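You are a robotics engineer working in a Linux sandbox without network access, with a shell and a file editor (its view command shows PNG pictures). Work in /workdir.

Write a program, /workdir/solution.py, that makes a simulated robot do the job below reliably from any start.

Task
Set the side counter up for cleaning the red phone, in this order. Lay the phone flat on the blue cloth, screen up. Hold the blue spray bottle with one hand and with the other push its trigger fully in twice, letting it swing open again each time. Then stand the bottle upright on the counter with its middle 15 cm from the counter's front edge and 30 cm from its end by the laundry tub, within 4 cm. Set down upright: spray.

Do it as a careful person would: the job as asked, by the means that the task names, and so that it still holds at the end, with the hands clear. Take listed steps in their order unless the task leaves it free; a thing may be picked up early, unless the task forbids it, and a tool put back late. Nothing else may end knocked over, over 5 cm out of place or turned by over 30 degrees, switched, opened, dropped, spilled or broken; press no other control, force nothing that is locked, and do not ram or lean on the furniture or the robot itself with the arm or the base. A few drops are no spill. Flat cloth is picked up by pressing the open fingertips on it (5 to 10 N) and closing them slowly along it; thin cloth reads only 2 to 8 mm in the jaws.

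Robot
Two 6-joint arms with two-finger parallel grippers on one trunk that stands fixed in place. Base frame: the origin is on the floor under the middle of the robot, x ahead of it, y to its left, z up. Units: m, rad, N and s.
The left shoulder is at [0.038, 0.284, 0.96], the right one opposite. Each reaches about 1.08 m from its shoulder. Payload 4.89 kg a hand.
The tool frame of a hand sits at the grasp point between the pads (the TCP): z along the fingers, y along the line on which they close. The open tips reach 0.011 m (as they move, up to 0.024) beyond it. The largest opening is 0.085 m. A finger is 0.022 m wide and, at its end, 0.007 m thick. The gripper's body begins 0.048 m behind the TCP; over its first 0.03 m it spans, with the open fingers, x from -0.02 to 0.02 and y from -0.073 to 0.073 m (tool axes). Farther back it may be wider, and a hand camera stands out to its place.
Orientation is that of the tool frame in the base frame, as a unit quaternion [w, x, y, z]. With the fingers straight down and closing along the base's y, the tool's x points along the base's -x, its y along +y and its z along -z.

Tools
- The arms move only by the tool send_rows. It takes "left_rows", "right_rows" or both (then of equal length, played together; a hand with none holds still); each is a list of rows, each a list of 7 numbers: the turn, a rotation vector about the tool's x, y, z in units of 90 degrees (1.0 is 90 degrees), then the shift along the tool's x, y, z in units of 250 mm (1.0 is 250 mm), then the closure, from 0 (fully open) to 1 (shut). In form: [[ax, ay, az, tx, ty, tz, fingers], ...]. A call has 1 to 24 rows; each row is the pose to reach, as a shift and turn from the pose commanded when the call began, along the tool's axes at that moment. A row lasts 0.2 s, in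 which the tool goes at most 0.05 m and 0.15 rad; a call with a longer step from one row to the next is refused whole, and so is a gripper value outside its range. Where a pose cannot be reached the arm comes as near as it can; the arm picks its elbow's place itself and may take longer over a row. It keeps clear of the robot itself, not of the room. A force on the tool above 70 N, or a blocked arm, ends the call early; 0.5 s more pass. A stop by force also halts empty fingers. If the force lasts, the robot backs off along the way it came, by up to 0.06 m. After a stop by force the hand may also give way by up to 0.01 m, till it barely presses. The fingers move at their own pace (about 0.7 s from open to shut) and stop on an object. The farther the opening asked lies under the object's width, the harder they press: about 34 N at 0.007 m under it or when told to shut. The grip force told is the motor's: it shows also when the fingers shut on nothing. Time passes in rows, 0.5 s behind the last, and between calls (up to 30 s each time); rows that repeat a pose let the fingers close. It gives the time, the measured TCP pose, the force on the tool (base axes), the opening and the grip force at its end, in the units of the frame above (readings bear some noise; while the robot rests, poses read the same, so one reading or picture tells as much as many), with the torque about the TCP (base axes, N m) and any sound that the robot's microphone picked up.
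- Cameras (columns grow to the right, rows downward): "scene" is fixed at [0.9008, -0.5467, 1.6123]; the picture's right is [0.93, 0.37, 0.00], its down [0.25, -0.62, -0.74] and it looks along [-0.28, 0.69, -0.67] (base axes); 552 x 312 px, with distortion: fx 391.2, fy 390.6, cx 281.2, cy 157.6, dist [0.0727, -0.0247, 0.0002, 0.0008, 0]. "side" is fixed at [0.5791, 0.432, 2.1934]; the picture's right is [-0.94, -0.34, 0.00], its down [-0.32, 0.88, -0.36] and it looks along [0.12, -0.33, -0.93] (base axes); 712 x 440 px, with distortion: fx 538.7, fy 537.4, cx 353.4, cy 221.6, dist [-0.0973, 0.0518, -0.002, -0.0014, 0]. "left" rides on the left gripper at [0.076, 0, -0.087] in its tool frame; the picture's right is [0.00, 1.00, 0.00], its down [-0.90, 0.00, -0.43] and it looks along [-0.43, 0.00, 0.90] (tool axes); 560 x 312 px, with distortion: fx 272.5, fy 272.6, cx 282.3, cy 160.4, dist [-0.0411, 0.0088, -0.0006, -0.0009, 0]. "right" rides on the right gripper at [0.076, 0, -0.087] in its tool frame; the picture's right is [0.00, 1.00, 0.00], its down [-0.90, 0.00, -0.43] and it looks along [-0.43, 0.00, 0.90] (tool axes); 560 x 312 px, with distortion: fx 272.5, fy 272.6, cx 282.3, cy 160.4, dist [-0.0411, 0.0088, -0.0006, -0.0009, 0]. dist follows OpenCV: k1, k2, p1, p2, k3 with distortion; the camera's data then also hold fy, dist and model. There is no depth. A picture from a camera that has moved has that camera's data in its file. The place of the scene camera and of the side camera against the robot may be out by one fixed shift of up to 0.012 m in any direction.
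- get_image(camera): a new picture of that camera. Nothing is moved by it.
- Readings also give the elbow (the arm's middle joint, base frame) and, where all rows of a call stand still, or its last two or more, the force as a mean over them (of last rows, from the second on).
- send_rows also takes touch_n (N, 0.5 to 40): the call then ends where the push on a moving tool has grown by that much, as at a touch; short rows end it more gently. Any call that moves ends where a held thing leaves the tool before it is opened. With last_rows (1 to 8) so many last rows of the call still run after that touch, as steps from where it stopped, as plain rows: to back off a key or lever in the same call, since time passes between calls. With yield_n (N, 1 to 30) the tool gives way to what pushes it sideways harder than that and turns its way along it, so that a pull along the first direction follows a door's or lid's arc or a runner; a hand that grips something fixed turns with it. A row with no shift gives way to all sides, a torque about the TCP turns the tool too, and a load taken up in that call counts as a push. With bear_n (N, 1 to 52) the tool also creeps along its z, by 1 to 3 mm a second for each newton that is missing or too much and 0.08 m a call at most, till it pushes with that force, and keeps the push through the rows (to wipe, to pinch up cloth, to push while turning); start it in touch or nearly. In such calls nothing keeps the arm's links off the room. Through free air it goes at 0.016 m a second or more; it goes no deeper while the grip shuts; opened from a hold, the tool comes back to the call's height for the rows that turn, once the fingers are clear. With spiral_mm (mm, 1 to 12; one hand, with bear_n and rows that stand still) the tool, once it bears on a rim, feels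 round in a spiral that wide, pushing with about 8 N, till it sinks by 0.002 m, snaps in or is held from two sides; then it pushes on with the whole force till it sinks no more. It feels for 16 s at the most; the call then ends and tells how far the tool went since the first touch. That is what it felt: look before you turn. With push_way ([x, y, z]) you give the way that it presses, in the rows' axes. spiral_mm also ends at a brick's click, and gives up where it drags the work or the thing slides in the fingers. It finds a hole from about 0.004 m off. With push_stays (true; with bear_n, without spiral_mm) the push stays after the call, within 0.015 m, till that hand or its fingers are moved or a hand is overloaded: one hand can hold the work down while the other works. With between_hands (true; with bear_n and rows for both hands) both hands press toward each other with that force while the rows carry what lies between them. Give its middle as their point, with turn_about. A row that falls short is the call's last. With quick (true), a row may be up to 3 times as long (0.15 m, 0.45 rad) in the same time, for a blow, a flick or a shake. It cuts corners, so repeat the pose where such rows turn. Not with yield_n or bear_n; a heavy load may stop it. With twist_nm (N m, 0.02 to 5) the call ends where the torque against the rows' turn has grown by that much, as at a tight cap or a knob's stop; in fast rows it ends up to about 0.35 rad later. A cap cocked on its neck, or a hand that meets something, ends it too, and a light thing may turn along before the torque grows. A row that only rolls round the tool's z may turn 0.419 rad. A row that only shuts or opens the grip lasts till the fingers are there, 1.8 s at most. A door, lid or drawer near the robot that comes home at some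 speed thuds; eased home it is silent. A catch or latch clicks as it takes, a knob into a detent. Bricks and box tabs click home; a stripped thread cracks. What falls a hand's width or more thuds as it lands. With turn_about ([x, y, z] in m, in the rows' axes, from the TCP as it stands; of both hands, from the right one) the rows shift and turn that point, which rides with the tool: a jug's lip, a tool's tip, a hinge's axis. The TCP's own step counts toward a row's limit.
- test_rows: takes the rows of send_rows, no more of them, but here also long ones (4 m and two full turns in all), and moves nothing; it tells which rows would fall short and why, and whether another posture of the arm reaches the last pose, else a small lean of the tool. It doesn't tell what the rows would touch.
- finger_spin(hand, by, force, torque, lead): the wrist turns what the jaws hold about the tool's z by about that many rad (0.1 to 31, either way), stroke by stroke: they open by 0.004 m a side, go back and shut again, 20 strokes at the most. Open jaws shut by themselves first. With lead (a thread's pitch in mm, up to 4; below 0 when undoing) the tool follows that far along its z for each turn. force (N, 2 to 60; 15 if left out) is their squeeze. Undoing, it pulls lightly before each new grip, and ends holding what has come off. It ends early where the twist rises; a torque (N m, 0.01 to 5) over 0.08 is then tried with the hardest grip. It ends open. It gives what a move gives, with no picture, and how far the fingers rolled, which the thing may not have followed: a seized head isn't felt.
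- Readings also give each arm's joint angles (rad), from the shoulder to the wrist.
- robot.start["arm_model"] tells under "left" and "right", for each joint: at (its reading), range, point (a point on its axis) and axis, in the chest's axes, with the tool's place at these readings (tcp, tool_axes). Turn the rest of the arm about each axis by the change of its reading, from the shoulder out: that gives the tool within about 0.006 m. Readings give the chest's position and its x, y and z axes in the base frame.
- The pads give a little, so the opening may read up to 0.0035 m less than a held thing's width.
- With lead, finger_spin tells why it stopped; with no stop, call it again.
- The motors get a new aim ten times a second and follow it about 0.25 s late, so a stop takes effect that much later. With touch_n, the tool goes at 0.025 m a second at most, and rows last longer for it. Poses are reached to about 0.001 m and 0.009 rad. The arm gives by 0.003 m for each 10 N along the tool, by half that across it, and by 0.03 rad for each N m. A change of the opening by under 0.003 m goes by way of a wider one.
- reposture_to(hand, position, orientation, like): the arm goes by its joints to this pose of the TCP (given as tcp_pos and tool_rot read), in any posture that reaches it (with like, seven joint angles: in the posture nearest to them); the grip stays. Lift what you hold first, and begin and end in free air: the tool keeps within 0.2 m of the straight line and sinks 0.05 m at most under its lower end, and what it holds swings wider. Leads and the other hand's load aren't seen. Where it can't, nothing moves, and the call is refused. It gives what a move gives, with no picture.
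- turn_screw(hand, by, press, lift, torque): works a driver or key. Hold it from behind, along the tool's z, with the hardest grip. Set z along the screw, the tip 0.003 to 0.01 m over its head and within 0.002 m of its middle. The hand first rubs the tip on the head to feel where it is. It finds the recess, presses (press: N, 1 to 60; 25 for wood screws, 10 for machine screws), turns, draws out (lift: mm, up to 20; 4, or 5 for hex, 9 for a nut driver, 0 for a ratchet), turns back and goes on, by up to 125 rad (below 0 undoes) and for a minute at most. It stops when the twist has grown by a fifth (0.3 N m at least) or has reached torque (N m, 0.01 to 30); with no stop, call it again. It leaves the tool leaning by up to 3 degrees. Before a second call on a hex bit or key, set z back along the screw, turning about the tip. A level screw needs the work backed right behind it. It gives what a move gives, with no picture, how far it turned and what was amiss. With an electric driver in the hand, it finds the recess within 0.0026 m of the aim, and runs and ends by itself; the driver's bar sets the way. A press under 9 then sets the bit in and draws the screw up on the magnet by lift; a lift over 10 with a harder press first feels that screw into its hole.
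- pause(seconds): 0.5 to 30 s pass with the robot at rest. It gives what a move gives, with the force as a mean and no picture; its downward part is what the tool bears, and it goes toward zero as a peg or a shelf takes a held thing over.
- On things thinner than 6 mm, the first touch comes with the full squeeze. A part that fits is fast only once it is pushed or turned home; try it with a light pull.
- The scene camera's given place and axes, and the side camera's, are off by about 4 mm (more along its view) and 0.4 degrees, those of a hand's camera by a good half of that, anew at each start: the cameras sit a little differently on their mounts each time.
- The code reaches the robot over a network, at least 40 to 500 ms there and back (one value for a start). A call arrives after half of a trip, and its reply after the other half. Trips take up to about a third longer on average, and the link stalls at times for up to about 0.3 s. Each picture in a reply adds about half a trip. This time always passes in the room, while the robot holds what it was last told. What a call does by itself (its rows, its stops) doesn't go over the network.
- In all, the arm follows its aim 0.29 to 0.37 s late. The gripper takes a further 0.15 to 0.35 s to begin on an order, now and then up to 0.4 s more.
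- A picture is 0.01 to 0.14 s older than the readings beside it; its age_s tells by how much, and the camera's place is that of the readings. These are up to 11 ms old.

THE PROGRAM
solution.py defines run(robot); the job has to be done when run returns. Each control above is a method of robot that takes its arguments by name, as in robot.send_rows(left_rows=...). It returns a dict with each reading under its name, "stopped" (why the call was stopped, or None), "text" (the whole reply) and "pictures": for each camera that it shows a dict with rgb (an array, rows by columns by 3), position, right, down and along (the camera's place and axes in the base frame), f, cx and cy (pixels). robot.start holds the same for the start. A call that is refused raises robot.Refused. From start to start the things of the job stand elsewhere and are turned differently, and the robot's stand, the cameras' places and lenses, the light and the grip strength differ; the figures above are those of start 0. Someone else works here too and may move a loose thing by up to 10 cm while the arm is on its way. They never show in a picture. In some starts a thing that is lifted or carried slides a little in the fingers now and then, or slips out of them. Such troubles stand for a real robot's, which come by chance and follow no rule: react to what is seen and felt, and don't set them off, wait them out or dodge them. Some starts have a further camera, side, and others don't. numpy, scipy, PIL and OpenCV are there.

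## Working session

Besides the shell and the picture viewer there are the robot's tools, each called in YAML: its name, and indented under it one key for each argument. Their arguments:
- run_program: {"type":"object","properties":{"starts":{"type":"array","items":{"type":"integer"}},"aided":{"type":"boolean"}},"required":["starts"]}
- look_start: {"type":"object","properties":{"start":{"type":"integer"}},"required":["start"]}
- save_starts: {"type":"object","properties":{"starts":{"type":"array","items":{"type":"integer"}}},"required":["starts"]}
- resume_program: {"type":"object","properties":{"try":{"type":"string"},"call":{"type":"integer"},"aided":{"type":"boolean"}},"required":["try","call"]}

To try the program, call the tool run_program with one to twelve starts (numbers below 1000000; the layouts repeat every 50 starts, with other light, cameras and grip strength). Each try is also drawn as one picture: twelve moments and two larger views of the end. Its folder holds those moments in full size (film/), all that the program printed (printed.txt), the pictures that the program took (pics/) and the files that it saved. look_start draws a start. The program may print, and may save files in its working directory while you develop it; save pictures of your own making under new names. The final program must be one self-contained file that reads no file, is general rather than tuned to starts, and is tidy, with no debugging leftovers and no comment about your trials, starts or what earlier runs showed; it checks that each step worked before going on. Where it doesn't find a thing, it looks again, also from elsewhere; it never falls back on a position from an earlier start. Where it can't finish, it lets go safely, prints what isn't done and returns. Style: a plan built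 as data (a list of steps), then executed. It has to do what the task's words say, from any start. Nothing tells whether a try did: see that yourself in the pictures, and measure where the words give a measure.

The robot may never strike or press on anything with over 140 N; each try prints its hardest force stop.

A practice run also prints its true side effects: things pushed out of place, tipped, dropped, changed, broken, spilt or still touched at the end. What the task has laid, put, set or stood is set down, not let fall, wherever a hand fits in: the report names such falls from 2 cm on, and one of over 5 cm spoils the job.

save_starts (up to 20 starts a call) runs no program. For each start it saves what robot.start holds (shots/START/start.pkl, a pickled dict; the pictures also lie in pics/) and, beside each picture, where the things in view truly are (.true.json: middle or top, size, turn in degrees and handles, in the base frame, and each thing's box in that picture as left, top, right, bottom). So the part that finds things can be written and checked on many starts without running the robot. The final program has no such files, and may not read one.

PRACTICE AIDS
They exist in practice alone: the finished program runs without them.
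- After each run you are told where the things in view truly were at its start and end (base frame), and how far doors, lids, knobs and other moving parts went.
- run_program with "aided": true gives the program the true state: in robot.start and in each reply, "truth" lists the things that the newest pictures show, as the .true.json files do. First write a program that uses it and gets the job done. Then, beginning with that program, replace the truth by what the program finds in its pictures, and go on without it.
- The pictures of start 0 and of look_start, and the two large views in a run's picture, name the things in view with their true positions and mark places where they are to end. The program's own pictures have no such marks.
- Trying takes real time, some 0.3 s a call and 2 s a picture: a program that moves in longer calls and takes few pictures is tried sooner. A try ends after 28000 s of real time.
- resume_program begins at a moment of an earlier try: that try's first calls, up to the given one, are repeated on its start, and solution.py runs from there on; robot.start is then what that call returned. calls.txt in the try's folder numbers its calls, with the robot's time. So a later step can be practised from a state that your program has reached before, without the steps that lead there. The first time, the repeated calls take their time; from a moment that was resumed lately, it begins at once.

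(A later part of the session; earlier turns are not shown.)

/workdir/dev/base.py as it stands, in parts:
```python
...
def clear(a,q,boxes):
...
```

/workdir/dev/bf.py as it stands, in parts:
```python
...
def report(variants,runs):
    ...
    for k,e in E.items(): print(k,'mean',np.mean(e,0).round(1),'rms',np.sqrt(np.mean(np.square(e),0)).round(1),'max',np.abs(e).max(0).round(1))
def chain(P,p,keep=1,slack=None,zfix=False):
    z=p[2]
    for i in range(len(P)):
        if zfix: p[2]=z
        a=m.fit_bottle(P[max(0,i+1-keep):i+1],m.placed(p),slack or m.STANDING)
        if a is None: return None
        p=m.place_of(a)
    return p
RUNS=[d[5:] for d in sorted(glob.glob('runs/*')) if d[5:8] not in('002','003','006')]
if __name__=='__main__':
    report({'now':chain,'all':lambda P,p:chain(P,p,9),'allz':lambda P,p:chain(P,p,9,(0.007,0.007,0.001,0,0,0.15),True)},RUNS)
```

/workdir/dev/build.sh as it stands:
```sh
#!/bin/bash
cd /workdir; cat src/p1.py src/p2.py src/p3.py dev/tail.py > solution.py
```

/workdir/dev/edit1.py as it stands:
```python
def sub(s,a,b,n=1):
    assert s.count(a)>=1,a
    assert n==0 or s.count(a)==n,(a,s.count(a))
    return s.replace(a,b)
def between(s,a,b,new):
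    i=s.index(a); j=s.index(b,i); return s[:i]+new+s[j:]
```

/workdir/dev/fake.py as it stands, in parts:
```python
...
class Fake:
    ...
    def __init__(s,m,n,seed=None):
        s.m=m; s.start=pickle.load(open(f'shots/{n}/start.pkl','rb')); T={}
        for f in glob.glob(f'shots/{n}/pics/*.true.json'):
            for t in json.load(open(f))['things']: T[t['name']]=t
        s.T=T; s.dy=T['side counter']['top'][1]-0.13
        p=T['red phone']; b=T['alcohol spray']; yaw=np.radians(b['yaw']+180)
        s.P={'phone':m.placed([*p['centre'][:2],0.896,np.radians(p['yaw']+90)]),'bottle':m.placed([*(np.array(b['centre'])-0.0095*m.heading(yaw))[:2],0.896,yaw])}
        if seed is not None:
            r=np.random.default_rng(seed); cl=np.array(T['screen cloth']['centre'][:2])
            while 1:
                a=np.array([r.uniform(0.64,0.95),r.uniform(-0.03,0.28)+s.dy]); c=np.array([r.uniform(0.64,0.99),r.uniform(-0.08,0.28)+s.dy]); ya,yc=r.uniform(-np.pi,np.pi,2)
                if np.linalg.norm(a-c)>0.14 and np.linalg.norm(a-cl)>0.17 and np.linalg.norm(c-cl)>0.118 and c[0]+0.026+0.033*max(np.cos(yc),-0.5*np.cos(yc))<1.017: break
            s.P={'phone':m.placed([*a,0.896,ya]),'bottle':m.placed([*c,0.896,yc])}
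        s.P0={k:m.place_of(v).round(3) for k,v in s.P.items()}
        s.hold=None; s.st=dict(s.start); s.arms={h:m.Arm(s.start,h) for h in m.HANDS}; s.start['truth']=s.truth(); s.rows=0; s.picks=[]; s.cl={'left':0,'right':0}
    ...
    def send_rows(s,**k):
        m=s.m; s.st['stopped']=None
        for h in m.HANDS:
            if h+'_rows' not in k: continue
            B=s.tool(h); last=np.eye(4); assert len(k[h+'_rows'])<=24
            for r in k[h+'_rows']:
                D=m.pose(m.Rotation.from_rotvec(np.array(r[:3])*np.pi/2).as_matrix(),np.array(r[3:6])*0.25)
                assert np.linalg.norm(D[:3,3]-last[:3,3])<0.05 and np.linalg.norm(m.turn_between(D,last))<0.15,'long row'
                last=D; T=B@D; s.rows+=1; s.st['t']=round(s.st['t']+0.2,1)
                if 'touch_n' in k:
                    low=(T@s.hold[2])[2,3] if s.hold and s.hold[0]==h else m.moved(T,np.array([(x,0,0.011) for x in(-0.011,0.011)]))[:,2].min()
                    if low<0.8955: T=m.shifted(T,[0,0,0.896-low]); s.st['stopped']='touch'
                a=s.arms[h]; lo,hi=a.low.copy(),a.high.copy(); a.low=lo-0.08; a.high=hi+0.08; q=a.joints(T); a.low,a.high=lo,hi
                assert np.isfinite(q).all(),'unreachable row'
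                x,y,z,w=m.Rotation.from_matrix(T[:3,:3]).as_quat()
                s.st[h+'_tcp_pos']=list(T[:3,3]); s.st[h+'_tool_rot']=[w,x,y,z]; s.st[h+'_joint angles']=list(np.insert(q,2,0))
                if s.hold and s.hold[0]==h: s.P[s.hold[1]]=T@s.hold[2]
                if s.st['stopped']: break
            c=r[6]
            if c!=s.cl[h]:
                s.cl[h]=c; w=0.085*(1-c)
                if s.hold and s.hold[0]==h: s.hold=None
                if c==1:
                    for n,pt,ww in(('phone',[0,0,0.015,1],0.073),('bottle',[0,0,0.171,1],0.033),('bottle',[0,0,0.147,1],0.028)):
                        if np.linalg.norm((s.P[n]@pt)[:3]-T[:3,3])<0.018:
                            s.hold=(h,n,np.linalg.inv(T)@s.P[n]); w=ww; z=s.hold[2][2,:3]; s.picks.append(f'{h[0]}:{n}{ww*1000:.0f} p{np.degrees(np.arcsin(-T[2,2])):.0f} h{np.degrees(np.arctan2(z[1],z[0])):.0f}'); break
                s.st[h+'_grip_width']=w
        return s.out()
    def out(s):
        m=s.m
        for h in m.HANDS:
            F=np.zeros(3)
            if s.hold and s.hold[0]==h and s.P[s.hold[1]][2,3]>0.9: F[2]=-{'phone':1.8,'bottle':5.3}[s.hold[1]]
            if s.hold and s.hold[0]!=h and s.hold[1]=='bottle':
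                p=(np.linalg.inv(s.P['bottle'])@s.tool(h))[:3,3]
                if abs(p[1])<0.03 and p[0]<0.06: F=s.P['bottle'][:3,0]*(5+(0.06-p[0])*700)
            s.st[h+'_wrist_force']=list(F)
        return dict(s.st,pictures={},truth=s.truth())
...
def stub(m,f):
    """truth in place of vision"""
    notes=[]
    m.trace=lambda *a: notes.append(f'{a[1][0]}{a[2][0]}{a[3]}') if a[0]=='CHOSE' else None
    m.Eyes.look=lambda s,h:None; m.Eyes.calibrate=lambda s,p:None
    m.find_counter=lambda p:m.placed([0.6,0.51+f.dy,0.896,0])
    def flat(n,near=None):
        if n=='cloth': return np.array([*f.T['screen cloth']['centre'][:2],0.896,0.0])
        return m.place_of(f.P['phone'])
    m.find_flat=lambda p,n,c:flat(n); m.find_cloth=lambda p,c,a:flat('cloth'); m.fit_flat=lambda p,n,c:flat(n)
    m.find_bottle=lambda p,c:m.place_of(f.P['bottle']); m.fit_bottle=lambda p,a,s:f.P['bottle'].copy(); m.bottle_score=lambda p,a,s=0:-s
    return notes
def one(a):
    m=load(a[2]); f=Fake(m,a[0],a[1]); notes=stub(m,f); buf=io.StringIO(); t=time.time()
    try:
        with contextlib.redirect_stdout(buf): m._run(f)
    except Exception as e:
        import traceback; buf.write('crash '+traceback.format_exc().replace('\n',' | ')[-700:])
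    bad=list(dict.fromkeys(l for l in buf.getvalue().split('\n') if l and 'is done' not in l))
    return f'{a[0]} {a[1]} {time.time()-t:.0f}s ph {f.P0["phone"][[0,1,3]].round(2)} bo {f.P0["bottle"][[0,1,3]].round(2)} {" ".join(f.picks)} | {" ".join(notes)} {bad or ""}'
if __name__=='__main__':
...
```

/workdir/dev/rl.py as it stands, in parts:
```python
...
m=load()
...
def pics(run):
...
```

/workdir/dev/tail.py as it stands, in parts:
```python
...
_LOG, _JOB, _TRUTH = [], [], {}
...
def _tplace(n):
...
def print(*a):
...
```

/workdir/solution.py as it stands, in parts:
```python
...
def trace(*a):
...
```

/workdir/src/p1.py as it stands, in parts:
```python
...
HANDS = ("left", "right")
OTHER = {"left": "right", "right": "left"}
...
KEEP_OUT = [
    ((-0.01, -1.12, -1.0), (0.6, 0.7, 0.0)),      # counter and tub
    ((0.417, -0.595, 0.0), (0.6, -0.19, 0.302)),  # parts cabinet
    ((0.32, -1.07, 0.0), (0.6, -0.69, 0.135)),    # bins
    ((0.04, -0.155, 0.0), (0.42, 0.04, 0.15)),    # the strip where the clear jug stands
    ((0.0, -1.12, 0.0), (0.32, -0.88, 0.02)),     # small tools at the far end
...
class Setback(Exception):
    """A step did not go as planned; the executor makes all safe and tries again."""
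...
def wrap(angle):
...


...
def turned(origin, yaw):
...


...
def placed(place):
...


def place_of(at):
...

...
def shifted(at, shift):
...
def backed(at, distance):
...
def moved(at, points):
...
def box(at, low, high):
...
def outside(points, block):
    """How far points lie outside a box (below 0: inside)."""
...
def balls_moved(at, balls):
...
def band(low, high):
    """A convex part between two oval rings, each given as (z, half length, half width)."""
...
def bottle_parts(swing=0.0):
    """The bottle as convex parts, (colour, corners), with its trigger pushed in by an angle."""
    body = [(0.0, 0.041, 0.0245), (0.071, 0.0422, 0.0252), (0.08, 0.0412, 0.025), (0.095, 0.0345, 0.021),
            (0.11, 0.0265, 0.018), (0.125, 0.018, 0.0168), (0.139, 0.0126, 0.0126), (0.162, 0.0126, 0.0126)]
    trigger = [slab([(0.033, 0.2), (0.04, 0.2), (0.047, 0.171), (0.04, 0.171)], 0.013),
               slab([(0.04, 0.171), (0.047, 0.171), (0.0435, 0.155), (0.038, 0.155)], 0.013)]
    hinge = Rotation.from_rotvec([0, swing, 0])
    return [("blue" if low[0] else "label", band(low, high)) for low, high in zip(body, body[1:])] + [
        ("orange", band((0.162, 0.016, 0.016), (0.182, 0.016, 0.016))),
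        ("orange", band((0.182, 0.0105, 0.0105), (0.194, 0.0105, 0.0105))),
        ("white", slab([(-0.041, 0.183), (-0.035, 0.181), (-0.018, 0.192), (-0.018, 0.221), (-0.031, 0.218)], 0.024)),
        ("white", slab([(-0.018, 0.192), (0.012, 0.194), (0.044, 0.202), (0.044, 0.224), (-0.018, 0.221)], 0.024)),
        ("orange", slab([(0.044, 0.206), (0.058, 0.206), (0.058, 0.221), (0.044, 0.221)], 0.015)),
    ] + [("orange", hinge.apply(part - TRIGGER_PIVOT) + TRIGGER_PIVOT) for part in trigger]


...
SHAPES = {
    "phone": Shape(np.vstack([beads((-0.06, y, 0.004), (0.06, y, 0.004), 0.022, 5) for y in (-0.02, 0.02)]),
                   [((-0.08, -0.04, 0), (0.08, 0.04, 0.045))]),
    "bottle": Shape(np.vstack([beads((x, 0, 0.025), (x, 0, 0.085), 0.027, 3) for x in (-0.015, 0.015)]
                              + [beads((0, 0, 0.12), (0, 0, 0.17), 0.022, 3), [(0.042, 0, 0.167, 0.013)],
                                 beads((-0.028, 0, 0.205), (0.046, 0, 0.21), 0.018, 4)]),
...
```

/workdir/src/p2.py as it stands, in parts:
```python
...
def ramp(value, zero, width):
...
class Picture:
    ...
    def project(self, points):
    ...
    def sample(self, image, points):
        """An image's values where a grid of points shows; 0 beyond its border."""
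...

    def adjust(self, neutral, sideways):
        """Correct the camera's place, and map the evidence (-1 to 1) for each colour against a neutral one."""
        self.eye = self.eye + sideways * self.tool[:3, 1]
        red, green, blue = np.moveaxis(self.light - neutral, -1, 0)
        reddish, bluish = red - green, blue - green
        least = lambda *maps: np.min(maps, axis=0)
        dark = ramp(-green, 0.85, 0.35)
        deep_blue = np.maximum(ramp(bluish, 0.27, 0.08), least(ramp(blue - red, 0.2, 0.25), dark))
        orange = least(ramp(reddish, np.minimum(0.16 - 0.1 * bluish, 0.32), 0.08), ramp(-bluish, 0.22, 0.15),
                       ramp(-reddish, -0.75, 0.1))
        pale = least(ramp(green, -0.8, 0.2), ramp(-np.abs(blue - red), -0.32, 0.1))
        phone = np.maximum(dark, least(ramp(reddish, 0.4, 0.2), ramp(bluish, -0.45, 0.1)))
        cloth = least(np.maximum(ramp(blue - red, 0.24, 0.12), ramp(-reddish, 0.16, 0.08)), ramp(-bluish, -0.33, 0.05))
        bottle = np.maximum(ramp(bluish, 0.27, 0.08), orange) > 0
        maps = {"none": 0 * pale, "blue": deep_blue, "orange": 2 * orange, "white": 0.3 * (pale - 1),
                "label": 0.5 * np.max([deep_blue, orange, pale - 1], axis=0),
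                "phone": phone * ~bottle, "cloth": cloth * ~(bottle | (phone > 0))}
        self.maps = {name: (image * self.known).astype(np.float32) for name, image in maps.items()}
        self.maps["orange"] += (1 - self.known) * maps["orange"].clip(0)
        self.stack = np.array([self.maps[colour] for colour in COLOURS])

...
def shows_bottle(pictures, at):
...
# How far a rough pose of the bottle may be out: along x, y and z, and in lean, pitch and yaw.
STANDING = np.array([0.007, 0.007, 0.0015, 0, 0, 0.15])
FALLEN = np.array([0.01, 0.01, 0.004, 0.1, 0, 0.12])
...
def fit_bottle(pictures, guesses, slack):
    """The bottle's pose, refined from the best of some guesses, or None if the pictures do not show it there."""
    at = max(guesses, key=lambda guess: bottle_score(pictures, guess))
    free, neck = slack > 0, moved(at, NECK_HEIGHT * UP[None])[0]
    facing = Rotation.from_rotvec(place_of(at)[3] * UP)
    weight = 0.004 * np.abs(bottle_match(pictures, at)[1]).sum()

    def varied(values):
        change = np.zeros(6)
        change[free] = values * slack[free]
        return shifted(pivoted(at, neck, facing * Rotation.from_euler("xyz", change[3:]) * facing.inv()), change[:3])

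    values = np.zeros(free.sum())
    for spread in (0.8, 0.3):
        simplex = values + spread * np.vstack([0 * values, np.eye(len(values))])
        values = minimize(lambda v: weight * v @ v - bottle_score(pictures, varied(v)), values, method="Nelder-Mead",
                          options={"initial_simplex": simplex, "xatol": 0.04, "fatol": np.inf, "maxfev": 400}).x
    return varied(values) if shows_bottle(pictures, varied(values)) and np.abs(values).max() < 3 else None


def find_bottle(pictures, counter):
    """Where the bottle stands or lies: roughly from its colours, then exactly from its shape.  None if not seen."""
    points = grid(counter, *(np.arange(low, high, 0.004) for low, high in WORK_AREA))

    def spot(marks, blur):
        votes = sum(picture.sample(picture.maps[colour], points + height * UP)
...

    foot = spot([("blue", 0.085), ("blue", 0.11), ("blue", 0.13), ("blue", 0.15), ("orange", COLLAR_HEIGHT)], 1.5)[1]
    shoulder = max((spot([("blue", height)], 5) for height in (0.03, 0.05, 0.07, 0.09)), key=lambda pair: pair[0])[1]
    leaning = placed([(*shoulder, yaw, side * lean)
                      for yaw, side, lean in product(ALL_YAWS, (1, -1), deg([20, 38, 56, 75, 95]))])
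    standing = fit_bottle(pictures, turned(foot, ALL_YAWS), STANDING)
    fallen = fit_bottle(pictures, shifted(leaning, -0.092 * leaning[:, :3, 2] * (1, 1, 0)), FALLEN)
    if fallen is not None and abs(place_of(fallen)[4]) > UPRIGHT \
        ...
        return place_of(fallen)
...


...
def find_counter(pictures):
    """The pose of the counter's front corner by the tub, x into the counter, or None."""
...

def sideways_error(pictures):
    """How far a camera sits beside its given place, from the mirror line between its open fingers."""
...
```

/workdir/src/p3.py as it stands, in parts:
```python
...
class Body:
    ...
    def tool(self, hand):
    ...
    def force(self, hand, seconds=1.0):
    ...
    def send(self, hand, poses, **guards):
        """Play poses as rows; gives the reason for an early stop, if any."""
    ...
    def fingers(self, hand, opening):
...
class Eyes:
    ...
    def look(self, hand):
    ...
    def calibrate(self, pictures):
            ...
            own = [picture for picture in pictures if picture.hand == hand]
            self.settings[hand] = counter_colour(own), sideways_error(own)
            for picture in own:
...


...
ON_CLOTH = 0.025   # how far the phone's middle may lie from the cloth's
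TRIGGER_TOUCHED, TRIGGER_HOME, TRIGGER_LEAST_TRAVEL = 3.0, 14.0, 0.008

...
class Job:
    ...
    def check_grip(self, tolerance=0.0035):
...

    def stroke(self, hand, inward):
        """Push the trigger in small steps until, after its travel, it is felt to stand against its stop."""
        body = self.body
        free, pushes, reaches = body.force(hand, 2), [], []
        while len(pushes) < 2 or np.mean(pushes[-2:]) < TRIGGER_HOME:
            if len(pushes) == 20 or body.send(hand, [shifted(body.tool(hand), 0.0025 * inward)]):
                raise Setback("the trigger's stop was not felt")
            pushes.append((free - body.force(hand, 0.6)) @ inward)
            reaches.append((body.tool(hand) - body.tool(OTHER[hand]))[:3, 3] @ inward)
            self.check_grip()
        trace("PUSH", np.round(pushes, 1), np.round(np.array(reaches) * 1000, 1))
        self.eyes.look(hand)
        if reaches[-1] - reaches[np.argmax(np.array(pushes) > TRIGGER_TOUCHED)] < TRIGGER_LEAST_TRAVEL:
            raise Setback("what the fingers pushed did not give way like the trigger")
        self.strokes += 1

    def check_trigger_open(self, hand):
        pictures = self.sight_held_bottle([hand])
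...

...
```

View /workdir/dev/m1.png

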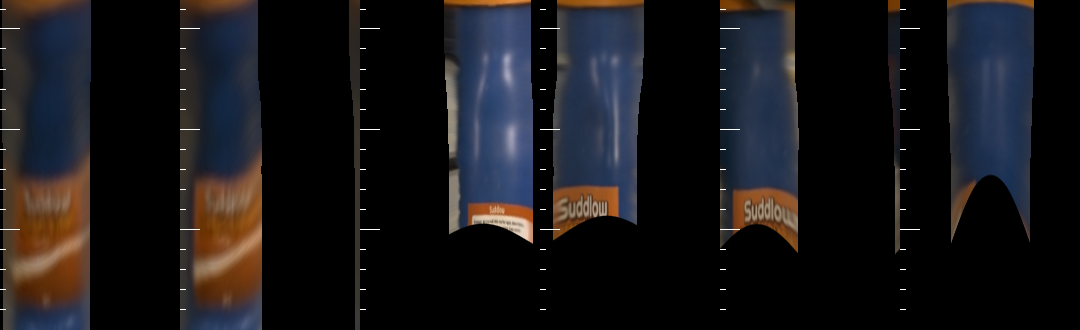

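```bash
cd /workdir && export OMP_NUM_THREADS=1 OPENBLAS_NUM_THREADS=1 && python - <<'EOF'
import sys; sys.path.insert(0,'dev')
from edit1 import *
s=open('src/p1.py').read()
s=sub(s,'("blue" if low[0] else "label", band','("blue" if low[0] > 0.075 else "label", band')
open('src/p1.py','w').write(s)
s=open('src/p2.py').read()
s=sub(s,'"label": 0.5 * np.max([deep_blue, orange, pale - 1], axis=0)','"label": np.max([deep_blue, orange, 0.5 * (pale - 1)], axis=0)')
s=between(s,'    shoulder = max(','    leaning =','''    belly = max((spot([("label", height)], 6) for height in (0.03, 0.045, 0.06)), key=lambda pair: pair[0])[1]
''')
s=sub(s,'(*shoulder, yaw','(*belly, yaw')
s=sub(s,'-0.092 * leaning','-0.05 * leaning')
s=sub(s,'''    fallen = fit_bottle(pictures, shifted(leaning, -0.05 * leaning[:, :3, 2] * (1, 1, 0)), FALLEN)
''','''    fallen = fit_bottle(pictures, [shifted(at, -up * at[:3, 2] * (1, 1, 0)) for at in leaning for up in (0.03, 0.06)],
                        FALLEN)
''')
open('src/p2.py','w').write(s)
s=open('dev/bf.py').read()
s=between(s,'def chain','RUNS=','''def chain(P,p,dz=0,slack=None):
    z=p[2]+dz; p=np.append(p,0)
    for i in range(len(P)):
        p[2]=z
        a=m.fit_bottle(P[:i+1],[m.placed(p)],m.STANDING if slack is None else slack)
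        if a is None or not m.shows_bottle(P[i:i+1],a): return None
        p=m.place_of(a)
    return p[:4]
''')
s=between(s,"    report({'now'",'\n',"    report({'0':chain,'+5':lambda P,p:chain(P,p,0.005),'-5':lambda P,p:chain(P,p,-0.005)},RUNS)")
s=s.replace("'002','003','006'","'002','003','006','008'")
open('dev/bf.py','w').write(s)
EOF
dev/build.sh; cat > dev/fb.py <<'EOF'
import sys; sys.path.insert(0,'dev')
from rl import *
import time
Q=[]
m.trace=lambda *a: Q.append(a[1][1:])
for d in sorted(glob.glob('runs/00[457]*'))[::-1]:
    L,get,b,first=pics(d[5:]); C=m.find_counter(first)
    groups=[list(range(6))]
    if d.endswith('007_start0'): groups+=[[51,52],[53,54,55,56],list(range(57,63)),list(range(63,69)),[40,41],[42,43,44,45]]; C[2,3]=0.896
    for g in groups:
        for i in g: m._TRUTH.update(L[i]['truth'])
        Q.clear(); t=time.time(); p=m.find_bottle([get(i) for i in g],C); T=m._tplace('bottle')
        print(d[5:],g[0],f'{time.time()-t:.1f}s',T,None if p is None else m.wrap(p-T),Q)
EOF
python dev/fb.py > /tmp/fb.txt & python dev/bf.py; wait; cat /tmp/fb.txt
```

```text
004_start1   n3 p 30 h   0 |   0.6  1.5  2.5 -0.9 |   0.6  1.5  3.1 -0.7 | None
004_start4   n3 p 18 h -60 |  -1.2 -0.4  0.8  0.5 |   3.9 -0.5  3.3  2.6 |  -6.6 -0.6 -1.7 -1.5
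004_start4   n4 p 30 h   0 |   1.7 -1.3  0.4 -0.6 |   1.7 -1.3  0.8 -0.8 | None
005_start10  n3 p 40 h   0 |   3.1  0.5 -1.4 -0.9 | None |   6.8  0.6 -2.6 -0.6
005_start5   n3 p 12 h  70 |  -0.9 -1.4 -0.1  0.6 |   4.1 -1.7  2.9 -0.8 |  -5.7 -0.9 -3.2  1.8
005_start5   n4 p 50 h  -0 |   1.7  0.4 -0.4  1.3 | None |   2.3  0.5 -0.6  1.3
005_start8   n3 p 40 h   0 |   6.1 -0.2  3.0 -1.1 |   3.6 -0.2  3.7 -1.6 | None
005_start9   n3 p 30 h   0 |   4.2 -1.7  1.9 -1.0 |   4.1 -1.7  2.6 -1.4 | None
007_start0   n5 p 40 h  -0 |   3.8 -0.7  2.3 -0.7 |   1.6 -0.4  2.9 -0.4 | None
007_start0   n5 p 30 h   1 |   2.8 -1.3  2.1 -0.2 |   2.8 -1.3  2.5  0.5 | None
007_start2   n5 p 40 h   0 |   2.3 -0.5 -1.7 -0.3 | None |   4.1 -0.6 -2.2 -0.6
007_start5   n5 p 12 h  73 |   0.2 -1.7  0.2  0.1 |   7.0 -1.9  3.5 -3.4 |  -4.9 -1.5 -2.7  2.3
007_start5   n5 p 12 h  73 |   0.2 -1.8  0.2 -0.2 |   4.5 -2.0  2.9 -1.2 |  -5.1 -1.4 -2.9  2.0
007_start7   n5 p 18 h -45 |  -0.5  1.0  0.7  0.5 |   4.0  1.1  2.9  1.1 |  -6.9  0.8 -2.0 -2.0
007_start7   n5 p 30 h  -1 |   3.1  0.1 -0.1 -0.6 | None | None
0 mean [ 1.8 -0.5  0.7 -0.2] rms [2.7 1.1 1.5 0.7] max [6.1 1.8 3.  1.3]
+5 mean [ 3.4 -0.8  2.8 -0.5] rms [3.8 1.4 2.9 1.6] max [7.  2.  3.7 3.4]
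-5 mean [-2.  -0.4 -2.3  0.3] rms [5.5 0.9 2.4 1.6] max [6.9 1.5 3.2 2.3]
007_start7 0 4.1s [0.898 0.027 0.896 1.815 0.   ] [ 0.     0.001 -0.001 -0.024  0.   ] [(0.94, 0.88, 2570, 2493), (0.59, -0.01, 2293, 2582)]
007_start5 0 4.4s [ 0.99   0.021  0.896 -1.571 -0.   ] [ 0.    -0.002  0.001  0.039  0.   ] [(0.93, 0.76, 2331, 2281), (0.92, 0.78, 2311, 2234)]
007_start2 0 4.3s [ 0.879  0.262  0.896 -0.244 -0.   ] [-0.    -0.001  0.     0.003  0.   ] [(0.91, 0.76, 4057, 1600), (0.91, 0.75, 4059, 1600)]
007_start0 0 5.0s [ 0.734 -0.052  0.896  0.349  0.   ] [-0.002 -0.002  0.002 -0.019  0.   ] [(0.92, 0.85, 6029, 4380), (0.85, 0.34, 6191, 4057)]
007_start0 51 1.3s [0.779 0.149 0.897 1.369 1.652] None [(0.0, 0.0, 0, 0), (0.04, -1.0, 392, 346)]
007_start0 53 3.3s [0.779 0.149 0.897 1.369 1.652] [-0.003  0.002  0.003 -0.028  0.008] [(-1.0, -0.72, 526, 106), (0.9, 0.66, 1185, 1431)]
007_start0 57 4.6s [0.779 0.149 0.897 1.369 1.652] [-0.002  0.001  0.003 -0.019  0.018] [(-1.0, 0.04, 1169, 1335), (0.86, 0.74, 1277, 1818)]
007_start0 63 4.7s [0.779 0.149 0.897 1.369 1.652] [-0.002  0.001  0.003 -0.02   0.021] [(-1.0, -1.0, 1018, 198), (0.88, 0.77, 1496, 2378)]
007_start0 40 1.6s [0.768 0.136 0.896 0.908 0.   ] [ 0.001 -0.     0.002 -0.006  0.   ] [(0.92, 0.71, 3282, 1659), (0.49, 0.27, 228, 320)]
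007_start0 42 2.9s [0.768 0.136 0.896 0.908 0.   ] [-0.001 -0.002  0.     0.003  0.   ] [(0.89, 0.69, 3006, 1538), (0.85, 0.66, 3001, 1588)]
005_start9 0 4.0s [0.937 0.056 0.896 0.436 0.   ] [ 0.    -0.002 -0.004 -0.016  0.   ] [(0.9, 0.62, 2214, 1181), (0.42, -0.91, 2243, 936)]
005_start8 0 4.5s [ 0.828 -0.019  0.896  1.239  0.   ] [ 0.001 -0.    -0.001  0.015  0.   ] [(0.91, 0.84, 3275, 3740), (0.79, 0.58, 3160, 2129)]
005_start7 0 4.6s [0.898 0.027 0.896 1.815 0.   ] [-0.     0.    -0.001 -0.013  0.   ] [(0.94, 0.89, 2551, 2472), (0.61, -0.01, 2272, 2660)]
005_start6 0 5.2s [0.884 0.033 0.896 0.803 0.   ] [-0.    -0.001  0.    -0.012  0.   ] [(0.89, 0.73, 2497, 1439), (0.89, 0.77, 2480, 1411)]
005_start5 0 5.0s [ 0.99   0.021  0.896 -1.571 -0.   ] [-0.001 -0.001  0.001  0.054  0.   ] [(0.94, 0.77, 2354, 2250), (0.93, 0.78, 2307, 2232)]
005_start2 0 4.8s [ 0.879  0.262  0.896 -0.244 -0.   ] [ 0.    -0.002  0.     0.014  0.   ] [(0.91, 0.77, 4052, 1567), (0.91, 0.77, 4049, 1570)]
005_start11 0 4.4s [ 0.932 -0.079  0.896 -0.576 -0.   ] [ 0.002 -0.001  0.003  0.002  0.   ] [(0.96, 0.76, 2438, 1285), (0.75, -0.03, 2328, 763)]
005_start10 0 4.9s [ 0.91   0.046  0.896 -0.471 -0.   ] [ 0.003 -0.002 -0.003  0.015  0.   ] [(0.94, 0.73, 2307, 1219), (0.39, -1.0, 2069, 640)]
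004_start4 0 5.4s [0.915 0.066 0.896 2.234 0.   ] [ 0.003  0.001 -0.003  0.033  0.   ] [(0.93, 0.85, 2386, 2352), (0.87, 0.85, 2387, 2358)]
004_start1 0 4.6s [0.887 0.078 0.896 0.82  0.   ] [-0.004 -0.002  0.001  0.016  0.   ] [(0.91, 0.78, 2513, 1568), (0.59, -0.15, 2357, 565)]
```

```bash
cd /workdir && export OMP_NUM_THREADS=1 OPENBLAS_NUM_THREADS=1 && python - <<'EOF'
import sys; sys.path.insert(0,'dev')
from rl import *
import cv2
m.trace=lambda *a: None
rows=[]
for run,h in (('005_start8',0),('005_start10',0),('007_start0',1),('005_start9',0),('007_start5',0)):
    L,get,b,first=pics(run); P=[p for p in first if p.hand==m.HANDS[h]]; p=P[0]; p.eye=np.array(p.data['position'])
    br=np.max([o.light[...,1] for o in P],axis=0); f=m.ramp(np.median(br)-br,0.8,0.3)
    ims=[]
    for src in (p.data['rgb'][...,::-1],np.dstack([(f+1)*127]*3).astype(np.uint8)):
        im=cv2.resize(np.ascontiguousarray(src),None,fx=3,fy=3,interpolation=cv2.INTER_NEAREST)
        for s in (1,-1):
            c=np.array([(x,s*y,z) for x in(-0.011,0.011) for y in (0.0425,0.0495) for z in(-0.026,0.011)])
            cv2.polylines(im,[cv2.convexHull(((p.project(m.moved(p.tool,c))+0.5)*3).astype(np.int32))],True,(0,255,0),1)
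        ims+= [im[185*3:275*3,120*3:205*3],im[185*3:275*3,360*3:445*3]]
    rows.append(np.hstack(ims))
cv2.imwrite('dev/m1.png',np.vstack(rows))
EOF
```

```text
(no output)
```

View /workdir/dev/m1.png

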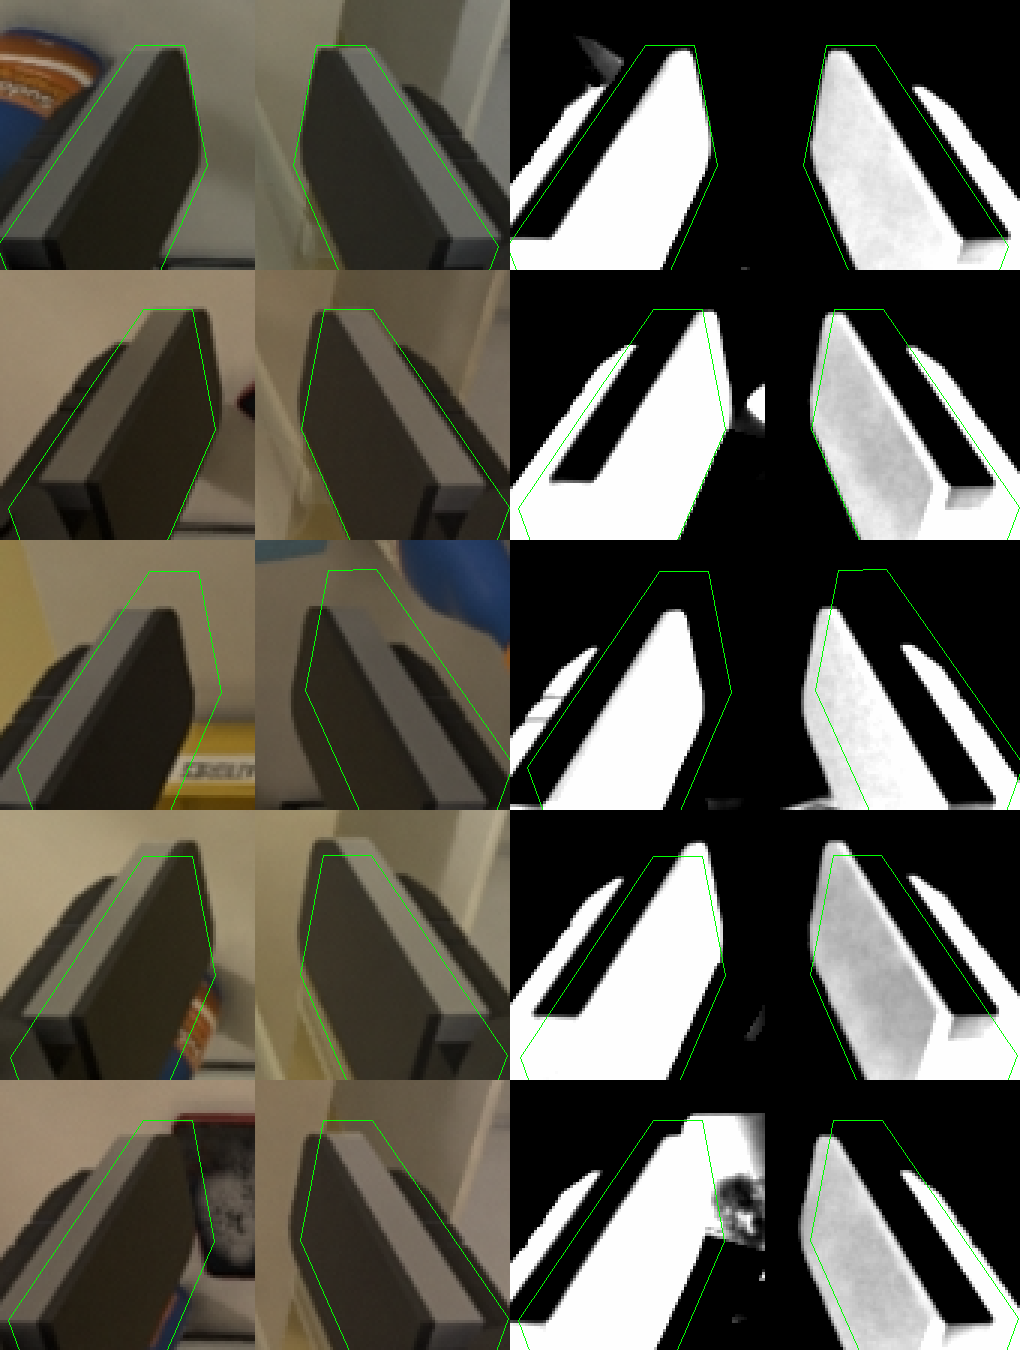

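```bash
cd /workdir && export OMP_NUM_THREADS=1 OPENBLAS_NUM_THREADS=1 && python - <<'EOF'
import sys; sys.path.insert(0,'dev')
from edit1 import *
s=open('src/p2.py').read()
s=s[:s.index('def sideways_error')]+'''def seat_error(pictures):
    """How far a camera sits from its given place, in the tool's axes, from the dark pads of its open fingers."""
    picture = pictures[0]
    brightest = np.max([other.light[..., 1] for other in pictures], axis=0)
    dark = cv2.GaussianBlur(ramp(np.median(brightest) - brightest, 0.8, 0.3).astype(np.float32), (0, 0), 1.2)
    edges = [((0.011, 0.0447, -0.02), (0.011, 0.0447, 0.008), -1),     # ends, and the pad's side along y
             ((-0.008, 0.0425, 0.011), (0.008, 0.0425, 0.011), 1),
             ((-0.011, 0.0425, -0.012), (-0.011, 0.0425, 0.006), 1)]
    inner, outer = (np.vstack([(np.linspace(a, b, 10) + (0, within * pad, 0)) * (1, side, 1)
                               for a, b, pad in edges for side in (1, -1)]) for within in (0.0008, -0.0008))
    error = np.zeros(3)
    for cell in (0.001, 0.0002):
        errors = error + cell * np.array(list(product(range(-9, 10), repeat=3)))
        darkness = lambda points: picture.sample(dark, moved(picture.tool, points - errors[:, None])).sum(1)
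        error = errors[np.argmax(darkness(inner) - darkness(outer))]
    return error
'''
s=sub(s,'def adjust(self, neutral, sideways):','def adjust(self, neutral, seat):')
s=sub(s,'self.eye + sideways * self.tool[:3, 1]','self.eye + self.tool[:3, :3] @ seat')
s=sub(s,' and np.abs(values).max() < 3 else',' else')
s=sub(s,'STANDING = np.array([0.007, 0.007, 0.0015,','STANDING = np.array([0.007, 0.007, 0.002,')
open('src/p2.py','w').write(s)
s=open('src/p3.py').read()
s=sub(s,'sideways_error(own)','seat_error(own)')
open('src/p3.py','w').write(s)
EOF
dev/build.sh; python dev/bf.py > /tmp/bf.txt & python - <<'EOF'
import sys; sys.path.insert(0,'dev')
from rl import *
m.trace=lambda *a: None
E=[]
for d in sorted(glob.glob('runs/00[457]*')):
    L,get,b,first=pics(d[5:]); C=m.find_counter(first)
    t=[e['truth']['side counter']['top'] for e in L if 'side counter' in e['truth']][0]
    e=[(p.eye-np.array(p.data['position']))@p.tool[:3,:3]*1e3 for p in first[:2]]; E+=e
    print(d,e[0].round(1),e[1].round(1),(m.place_of(C)-[0.6,t[1]+0.38,0.896,0,0])*1e3)
print(np.mean(E,0),np.std(E,0))
EOF
wait; cat /tmp/bf.txt
```

```text
runs/004_start1 [-0.8 -0.4  0.2] [0.6 0.8 3.4] [ 0.    -2.     0.455  0.     0.   ]
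runs/004_start4 [ 3.8 -1.4 -3.8] [0.6 0.  3. ] [ 0.624  3.997 -3.651  4.     0.   ]
runs/005_start10 [ 1.6 -0.2 -3.6] [ 3.2 -0.6 -2. ] [ 2.     2.    -2.908  0.     0.   ]
runs/005_start11 [ 3.8  2.8 -0.6] [ 1.6 -0.2  2.8] [ 2.    -2.     2.222  0.     0.   ]
runs/005_start2 [-0.8 -1.  -0.8] [ 0.2 -2.8  0.4] [ 2.    -2.     0.614  0.     0.   ]
runs/005_start5 [0.4 2.8 1.4] [-0.4  2.4  4.6] [-1.16  -0.002 -1.626  4.     0.   ]
runs/005_start6 [ 5.4 -0.6 -4. ] [ 0.4 -0.8  2.4] [ 0.    -2.     1.079  0.     0.   ]
runs/005_start7 [-2.  -1.   2.8] [-0.6 -0.2  2. ] [ 0.84  -0.002 -3.094  4.     0.   ]
runs/005_start8 [-1.2  0.   1. ] [2.  0.6 3.2] [-1.168  1.998 -2.127  4.     0.   ]
runs/005_start9 [-1.8  0.2 -2.8] [ 3. -1.  2.] [ 0.84  -0.002 -3.076  4.     0.   ]
runs/007_start0 [-0.6  0.4  0.8] [3.  3.2 3.2] [ 0.    -6.     4.157  0.     0.   ]
runs/007_start2 [-0.4 -1.  -1.2] [ 0.2 -2.8  0.4] [2.    0.    0.452 0.    0.   ]
runs/007_start5 [0.6 2.6 1.8] [-0.2  1.8  4. ] [-1.16  -0.002 -1.954  4.     0.   ]
runs/007_start7 [-0.6  0.   1.6] [-2.4 -0.8  2.6] [ 0.84  -0.002 -2.092  4.     0.   ]
[0.664 0.1   0.886] [1.906 1.541 2.39 ]
004_start1   n3 p 30 h   0 |   3.4  1.4  0.3 -0.9 |   2.9  1.4  0.8  0.5 |   3.6  1.4 -0.1  1.9
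004_start4   n3 p 18 h -60 |   2.7 -0.5 -0.3  1.2 |   5.9 -0.4  1.5  2.4 |  -1.1 -0.5 -1.8 -0.7
004_start4   n4 p 30 h   0 |   2.0 -1.1 -1.6 -0.9 |   2.0 -1.1 -1.2 -0.7 |   1.9 -1.1 -1.9 -0.7
005_start10  n3 p 40 h   0 |   1.3  0.7 -0.9 -0.6 |  -0.6  0.6 -0.3 -0.3 |   2.5  0.6 -1.5 -0.5
005_start5   n3 p 12 h  70 |   0.9 -1.4 -0.7 -0.0 |   4.6 -1.7  1.5 -1.1 |  -2.6 -1.1 -2.7  1.3
005_start5   n4 p 50 h  -0 |   1.7  0.4 -1.3  1.4 |   1.5  0.5 -0.9  1.5 |   2.2  0.6 -1.7  1.5
005_start8   n3 p 40 h   0 |   5.6 -0.2 -0.1 -0.5 |   5.3 -0.3  0.1 -1.6 |   6.8 -0.3 -0.6 -0.7
005_start9   n3 p 30 h   0 |   4.3 -1.3 -1.0  0.2 |   5.7 -1.2 -0.9 -0.5 |   4.7 -1.4 -1.6 -1.6
007_start0   n5 p 40 h  -0 |   2.2 -0.5 -1.5 -0.3 |   1.2 -0.4 -0.9  0.1 |   4.4 -0.7 -2.1 -0.7
007_start0   n5 p 30 h   1 |   4.4 -1.3 -1.9  0.3 |   4.9 -1.4 -1.5 -0.3 |   3.9 -1.3 -2.0  0.4
007_start2   n5 p 40 h   0 |   1.9 -0.3 -0.8 -0.3 |   0.8 -0.3 -0.3 -0.2 |   3.4 -0.3 -1.1 -0.3
007_start5   n5 p 12 h  73 |   2.7 -1.7 -0.4  0.1 |   6.3 -2.0  2.0 -0.9 |  -1.1 -1.6 -2.2  1.4
007_start5   n5 p 12 h  73 |   2.1 -1.7 -0.5 -0.0 |   5.5 -2.0  1.6 -1.2 |  -1.8 -1.5 -2.6  1.4
007_start7   n5 p 18 h -45 |   1.6  1.3  0.7  0.6 |   4.4  1.3  2.3  1.3 |  -3.6  1.3 -1.5 -1.8
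007_start7   n5 p 30 h  -1 |   5.4  0.5 -0.4 -0.6 |   4.4  0.5 -0.3 -0.4 |   4.5  0.5 -0.8 -0.3
0 mean [ 2.8 -0.4 -0.7 -0. ] rms [3.2 1.1 1.  0.7] max [5.6 1.7 1.9 1.4]
+5 mean [ 3.6 -0.4  0.2 -0.1] rms [4.2 1.2 1.3 1.1] max [6.3 2.  2.3 2.4]
-5 mean [ 1.9 -0.4 -1.6  0. ] rms [3.5 1.  1.8 1.2] max [6.8 1.6 2.7 1.9]
```

```bash
cd /workdir && export OMP_NUM_THREADS=1 OPENBLAS_NUM_THREADS=1 && python - <<'EOF'
import sys; sys.path.insert(0,'dev')
from edit1 import *
s=open('src/p2.py').read()
s=between(s,'    edges = [((0.011, 0.0447','    inner, outer','''    edges = [((0.0105, 0.0447, -0.02), (0.0105, 0.0447, 0.008), -1),     # ends, and the pad's side along y
             ((-0.008, 0.0425, 0.01), (0.008, 0.0425, 0.01), 1),
             ((-0.0115, 0.0425, -0.012), (-0.0115, 0.0425, 0.006), 1)]
''')
open('src/p2.py','w').write(s)
s=open('src/p1.py').read()
s=sub(s,'''    body = [(0.0, 0.041, 0.0245), (0.071, 0.0422, 0.0252), (0.08, 0.0412, 0.025), (0.095, 0.0345, 0.021),
            (0.11, 0.0265, 0.018), (0.125, 0.018, 0.0168), (0.139, 0.0126, 0.0126), (0.162, 0.0126, 0.0126)]''',
'''    body = [(0.0, 0.041, 0.0245), (0.071, 0.042, 0.0249), (0.08, 0.041, 0.0246), (0.095, 0.0343, 0.0207),
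            (0.11, 0.0263, 0.0178), (0.125, 0.018, 0.0165), (0.139, 0.0125, 0.0125), (0.162, 0.0125, 0.0125)]''')
s=sub(s,'band((0.162, 0.016, 0.016), (0.182, 0.016, 0.016))','band((0.162, 0.0158, 0.0158), (0.182, 0.0158, 0.0158))')
open('src/p1.py','w').write(s)
s=open('src/p3.py').read()
s=between(s,'    def stroke(','    def check_trigger_open','''    def stroke(self, hand, inward):
        """Push the trigger in small steps until, after its travel, it is felt to stand against its stop."""
        body = self.body
        free, pushes, reaches = body.force(hand, 2), [0.0, 0.0], [-np.inf, -np.inf]
        while np.mean(pushes[-2:]) < (TRIGGER_HOME if reaches[-1] < reaches[-2] + 0.0008 else TRIGGER_MOST):
            if len(pushes) > 22 or body.send(hand, [shifted(body.tool(hand), 0.0025 * inward)]):
                raise Setback("the trigger's stop was not felt")
            pushes.append((free - body.force(hand, 0.6)) @ inward)
            reaches.append((body.tool(hand) - body.tool(OTHER[hand]))[:3, 3] @ inward)
            self.check_grip()
        trace("PUSH", np.round(pushes, 1), np.round(np.array(reaches) * 1000, 1), self.eyes.look(hand) and "")
        if reaches[-1] - reaches[np.argmax(np.array(pushes) > TRIGGER_TOUCHED)] < TRIGGER_LEAST_TRAVEL:
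            raise Setback("what the fingers pushed did not give way like the trigger")
        self.strokes += 1

''')
s=sub(s,'TRIGGER_TOUCHED, TRIGGER_HOME, TRIGGER_LEAST_TRAVEL = 3.0, 14.0, 0.008','TRIGGER_TOUCHED, TRIGGER_HOME, TRIGGER_MOST, TRIGGER_LEAST_TRAVEL = 3.0, 14.0, 19.0, 0.008')
open('src/p3.py','w').write(s)

s=open('dev/fake.py').read()
s=s.replace("m.placed([*p['centre'][:2],0.896,np.radians(p['yaw']+90)])","m.placed([*p['centre'][:2],0.896,np.radians(p['yaw']+90),0])").replace("[:2],0.896,yaw])}","[:2],0.896,yaw,0])}")
s=sub(s,"s.P={'phone':m.placed([*a,0.896,ya]),'bottle':m.placed([*c,0.896,yc])}","""s.P={'phone':m.placed([*a,0.896,ya,0]),'bottle':m.placed([*c,0.896,yc,0])}
            if seed>=1000:
                s.P['phone']=m.placed([*cl,0.896,ya,0]); C=m.turned([0.6,0.51+s.dy,0.896],0.0)
                blocks=[m.box(C,*k) for k in m.KEEP_OUT[1:]]+[m.box(s.P['phone'],*m.SHAPES['phone'].blocks[0])]
                while 1:
                    c=np.array([r.uniform(0.68,0.92),r.uniform(-0.05,0.25)+s.dy]); yc=r.uniform(-np.pi,np.pi); sd=r.choice([1,-1])
                    for lean in np.radians(np.arange(20,96,5)):
                        B=m.placed([*c,0.896,yc,sd*lean]); b=m.balls_moved(B,m.SHAPES['bottle'].balls); g=[(m.outside(b[:,:3],k)-b[:,3]).min() for k in blocks]
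                        if g[0]<-0.005: break
                    if min(g[1:])>0 and b[:,0].min()>0.6 and lean>0.4: break
                s.P['bottle']=B""")
s=sub(s,"0.896,0.0])","0.896,0.0,0])")
s=sub(s,"m.placed([0.6,0.51+f.dy,0.896,0])","m.turned([0.6,0.51+f.dy,0.896],0.0)")
s=sub(s,"('bottle',[0,0,0.147,1],0.028)):","('bottle',[0,0,0.147,1],0.028),('bottle',[0,0,0.207,1],0.024)):")
s=sub(s,"if np.linalg.norm((s.P[n]@pt)[:3]-T[:3,3])<0.018:","if np.linalg.norm((s.P[n]@pt)[:3]-m.backed(T,-0.013*(n!='phone'))[:3,3])<(0.018 if n=='phone' else 0.008):")
s=sub(s,"m.bottle_score=lambda p,a,s=0:-s","m.bottle_score=lambda p,a,s=0:-s; m.shows_bottle=lambda p,a:True")
s=sub(s,'f.P0["bottle"][[0,1,3]]','f.P0["bottle"][[0,1,3,4]]')
s=sub(s,"F=s.P['bottle'][:3,0]*(5+(0.06-p[0])*700)","F=s.P['bottle'][:3,0]*(5+(0.06-p[0])*900)")
open('dev/fake.py','w').write(s)
EOF
dev/build.sh; cp solution.py /tmp/s1.py; python dev/bf.py | tail -3; (time python dev/fake.py saved 0 20 /tmp/s1.py) 2>&1 | cut -c1-250
```

```text
0 mean [ 1.9 -0.4  0.  -0. ] rms [2.5 1.1 0.6 0.6] max [5.4 1.8 1.2 1.4]
+5 mean [ 2.4 -0.5  0.9 -0.1] rms [3.  1.2 1.4 0.9] max [4.4 2.  2.5 2.1]
-5 mean [ 1.  -0.4 -0.8 -0.2] rms [3.4 1.  1.2 1.2] max [6.3 1.5 2.2 2.6]
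0 None 16s ph [ 0.93  0.22 -1.22] bo [ 0.73 -0.05  0.35  0.  ] r:bottle33 p40 h0 l:phone73 p72 h-0 r:bottle33 p40 h0 | pl1.34 pl1.58 pl1.63 pl1.92 pl2.39 pl2.45 br2.88 pl1.34 br0.5 
1 None 6s ph [0.67 0.17 1.61] bo [0.89 0.08 0.82 0.  ] r:phone73 p84 h-0 r:bottle33 p30 h-0 | pr0.4 br0.22 
2 None 6s ph [ 0.72  0.13 -1.48] bo [ 0.88  0.26 -0.24 -0.  ] l:phone73 p84 h-0 l:bottle33 p40 h-0 | pl0.35 bl0.3 
3 None 23s ph [ 0.82  0.19 -0.8 ] bo [ 0.73 -0.02 -1.99  0.  ] l:bottle33 p30 h0 l:phone73 p78 h-0 l:bottle33 p30 h0 | pl0.51 pl0.66 pl0.72 pl0.86 pl0.93 pl0.96 bl1.74 pl0.51 bl0.45 
4 None 12s ph [0.67 0.09 1.22] bo [0.92 0.07 2.23 0.  ] r:phone73 p90 h0 l:bottle24 p35 h180 r:bottle33 p30 h0 | pr0.23 bl1.11 br0.21 
5 None 12s ph [0.89 0.12 3.14] bo [ 0.99  0.02 -1.57  0.  ] l:phone73 p78 h180 l:bottle28 p20 h90 l:bottle33 p50 h0 | pl0.56 bl5.27 bl0.29 
6 None 7s ph [0.76 0.09 1.19] bo [0.88 0.03 0.8  0.  ] l:phone73 p72 h-180 r:bottle33 p30 h0 | pl0.78 br0.25 
7 None 11s ph [0.66 0.2  2.81] bo [0.9  0.03 1.82 0.  ] l:phone73 p78 h180 l:bottle24 p35 h180 r:bottle33 p40 h-0 | pl0.55 bl1.05 br0.3 
8 None 8s ph [0.7  0.12 1.08] bo [ 0.83 -0.02  1.24  0.  ] r:phone73 p84 h-0 r:bottle33 p40 h0 | pr0.32 br0.27 
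9 None 11s ph [0.68 0.09 2.46] bo [0.94 0.06 0.44 0.  ] r:phone73 p90 h180 r:bottle33 p30 h0 | pr0.28 br0.34 
10 None 7s ph [ 0.87  0.19 -0.91] bo [ 0.91  0.05 -0.47 -0.  ] l:phone73 p78 h-0 l:bottle33 p40 h0 | pl0.54 bl0.33 
11 None 5s ph [0.78 0.02 2.32] bo [ 0.93 -0.08 -0.58 -0.  ] r:phone73 p84 h180 l:bottle33 p30 h0 | pr0.38 bl0.38 
12 None 9s ph [ 0.72  0.11 -1.26] bo [ 0.84  0.04 -0.18 -0.  ] l:phone73 p78 h-0 l:bottle33 p30 h-0 | pl0.47 bl0.29 
13 None 23s ph [ 0.8   0.16 -0.96] bo [ 0.85 -0.06  2.01  0.  ] l:phone73 p78 h-0 l:bottle24 p35 h180 r:bottle33 p40 h0 | pl0.59 bl1.02 br0.3 
14 None 8s ph [0.69 0.21 2.41] bo [ 0.84  0.   -1.38 -0.  ] l:phone73 p84 h-180 l:bottle33 p50 h0 | pl0.38 bl0.43 
15 None 23s ph [0.68 0.15 1.96] bo [ 0.64 -0.04 -0.38 -0.  ] l:phone73 p48 h180 l:bottle33 p30 h0 | pl6.08 bl0.32 
16 None 8s ph [ 0.64  0.14 -1.22] bo [ 0.88  0.09 -0.84 -0.  ] r:phone73 p90 h180 l:bottle33 p50 h-0 | pr0.34 bl0.29 
17 None 31s ph [ 0.89  0.15 -0.21] bo [ 0.66  0.06 -1.69  0.  ] l:bottle33 p50 h0 l:phone73 p78 h-0 l:bottle33 p60 h-0 | pl0.53 pl0.85 pl0.93 pl2.11 pr4.07 pr7.19 bl2.43 pl2.52 bl0.47 
18 None 13s ph [ 0.73 -0.03  0.31] bo [ 0.94  0.01 -3.05  0.  ] r:phone73 p90 h0 r:bottle24 p35 h180 l:bottle33 p40 h0 | pr0.2 br1.3 bl0.42 
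19 None 15s ph [ 0.91 -0.02 -1.27] bo [ 0.9   0.21 -1.9   0.  ] l:phone73 p66 h-0 r:bottle28 p18 h-180 l:bottle33 p60 h0 | pl3.65 br2.95 bl0.47 

real	2m10.350s
user	4m11.524s
sys	0m2.617s
```

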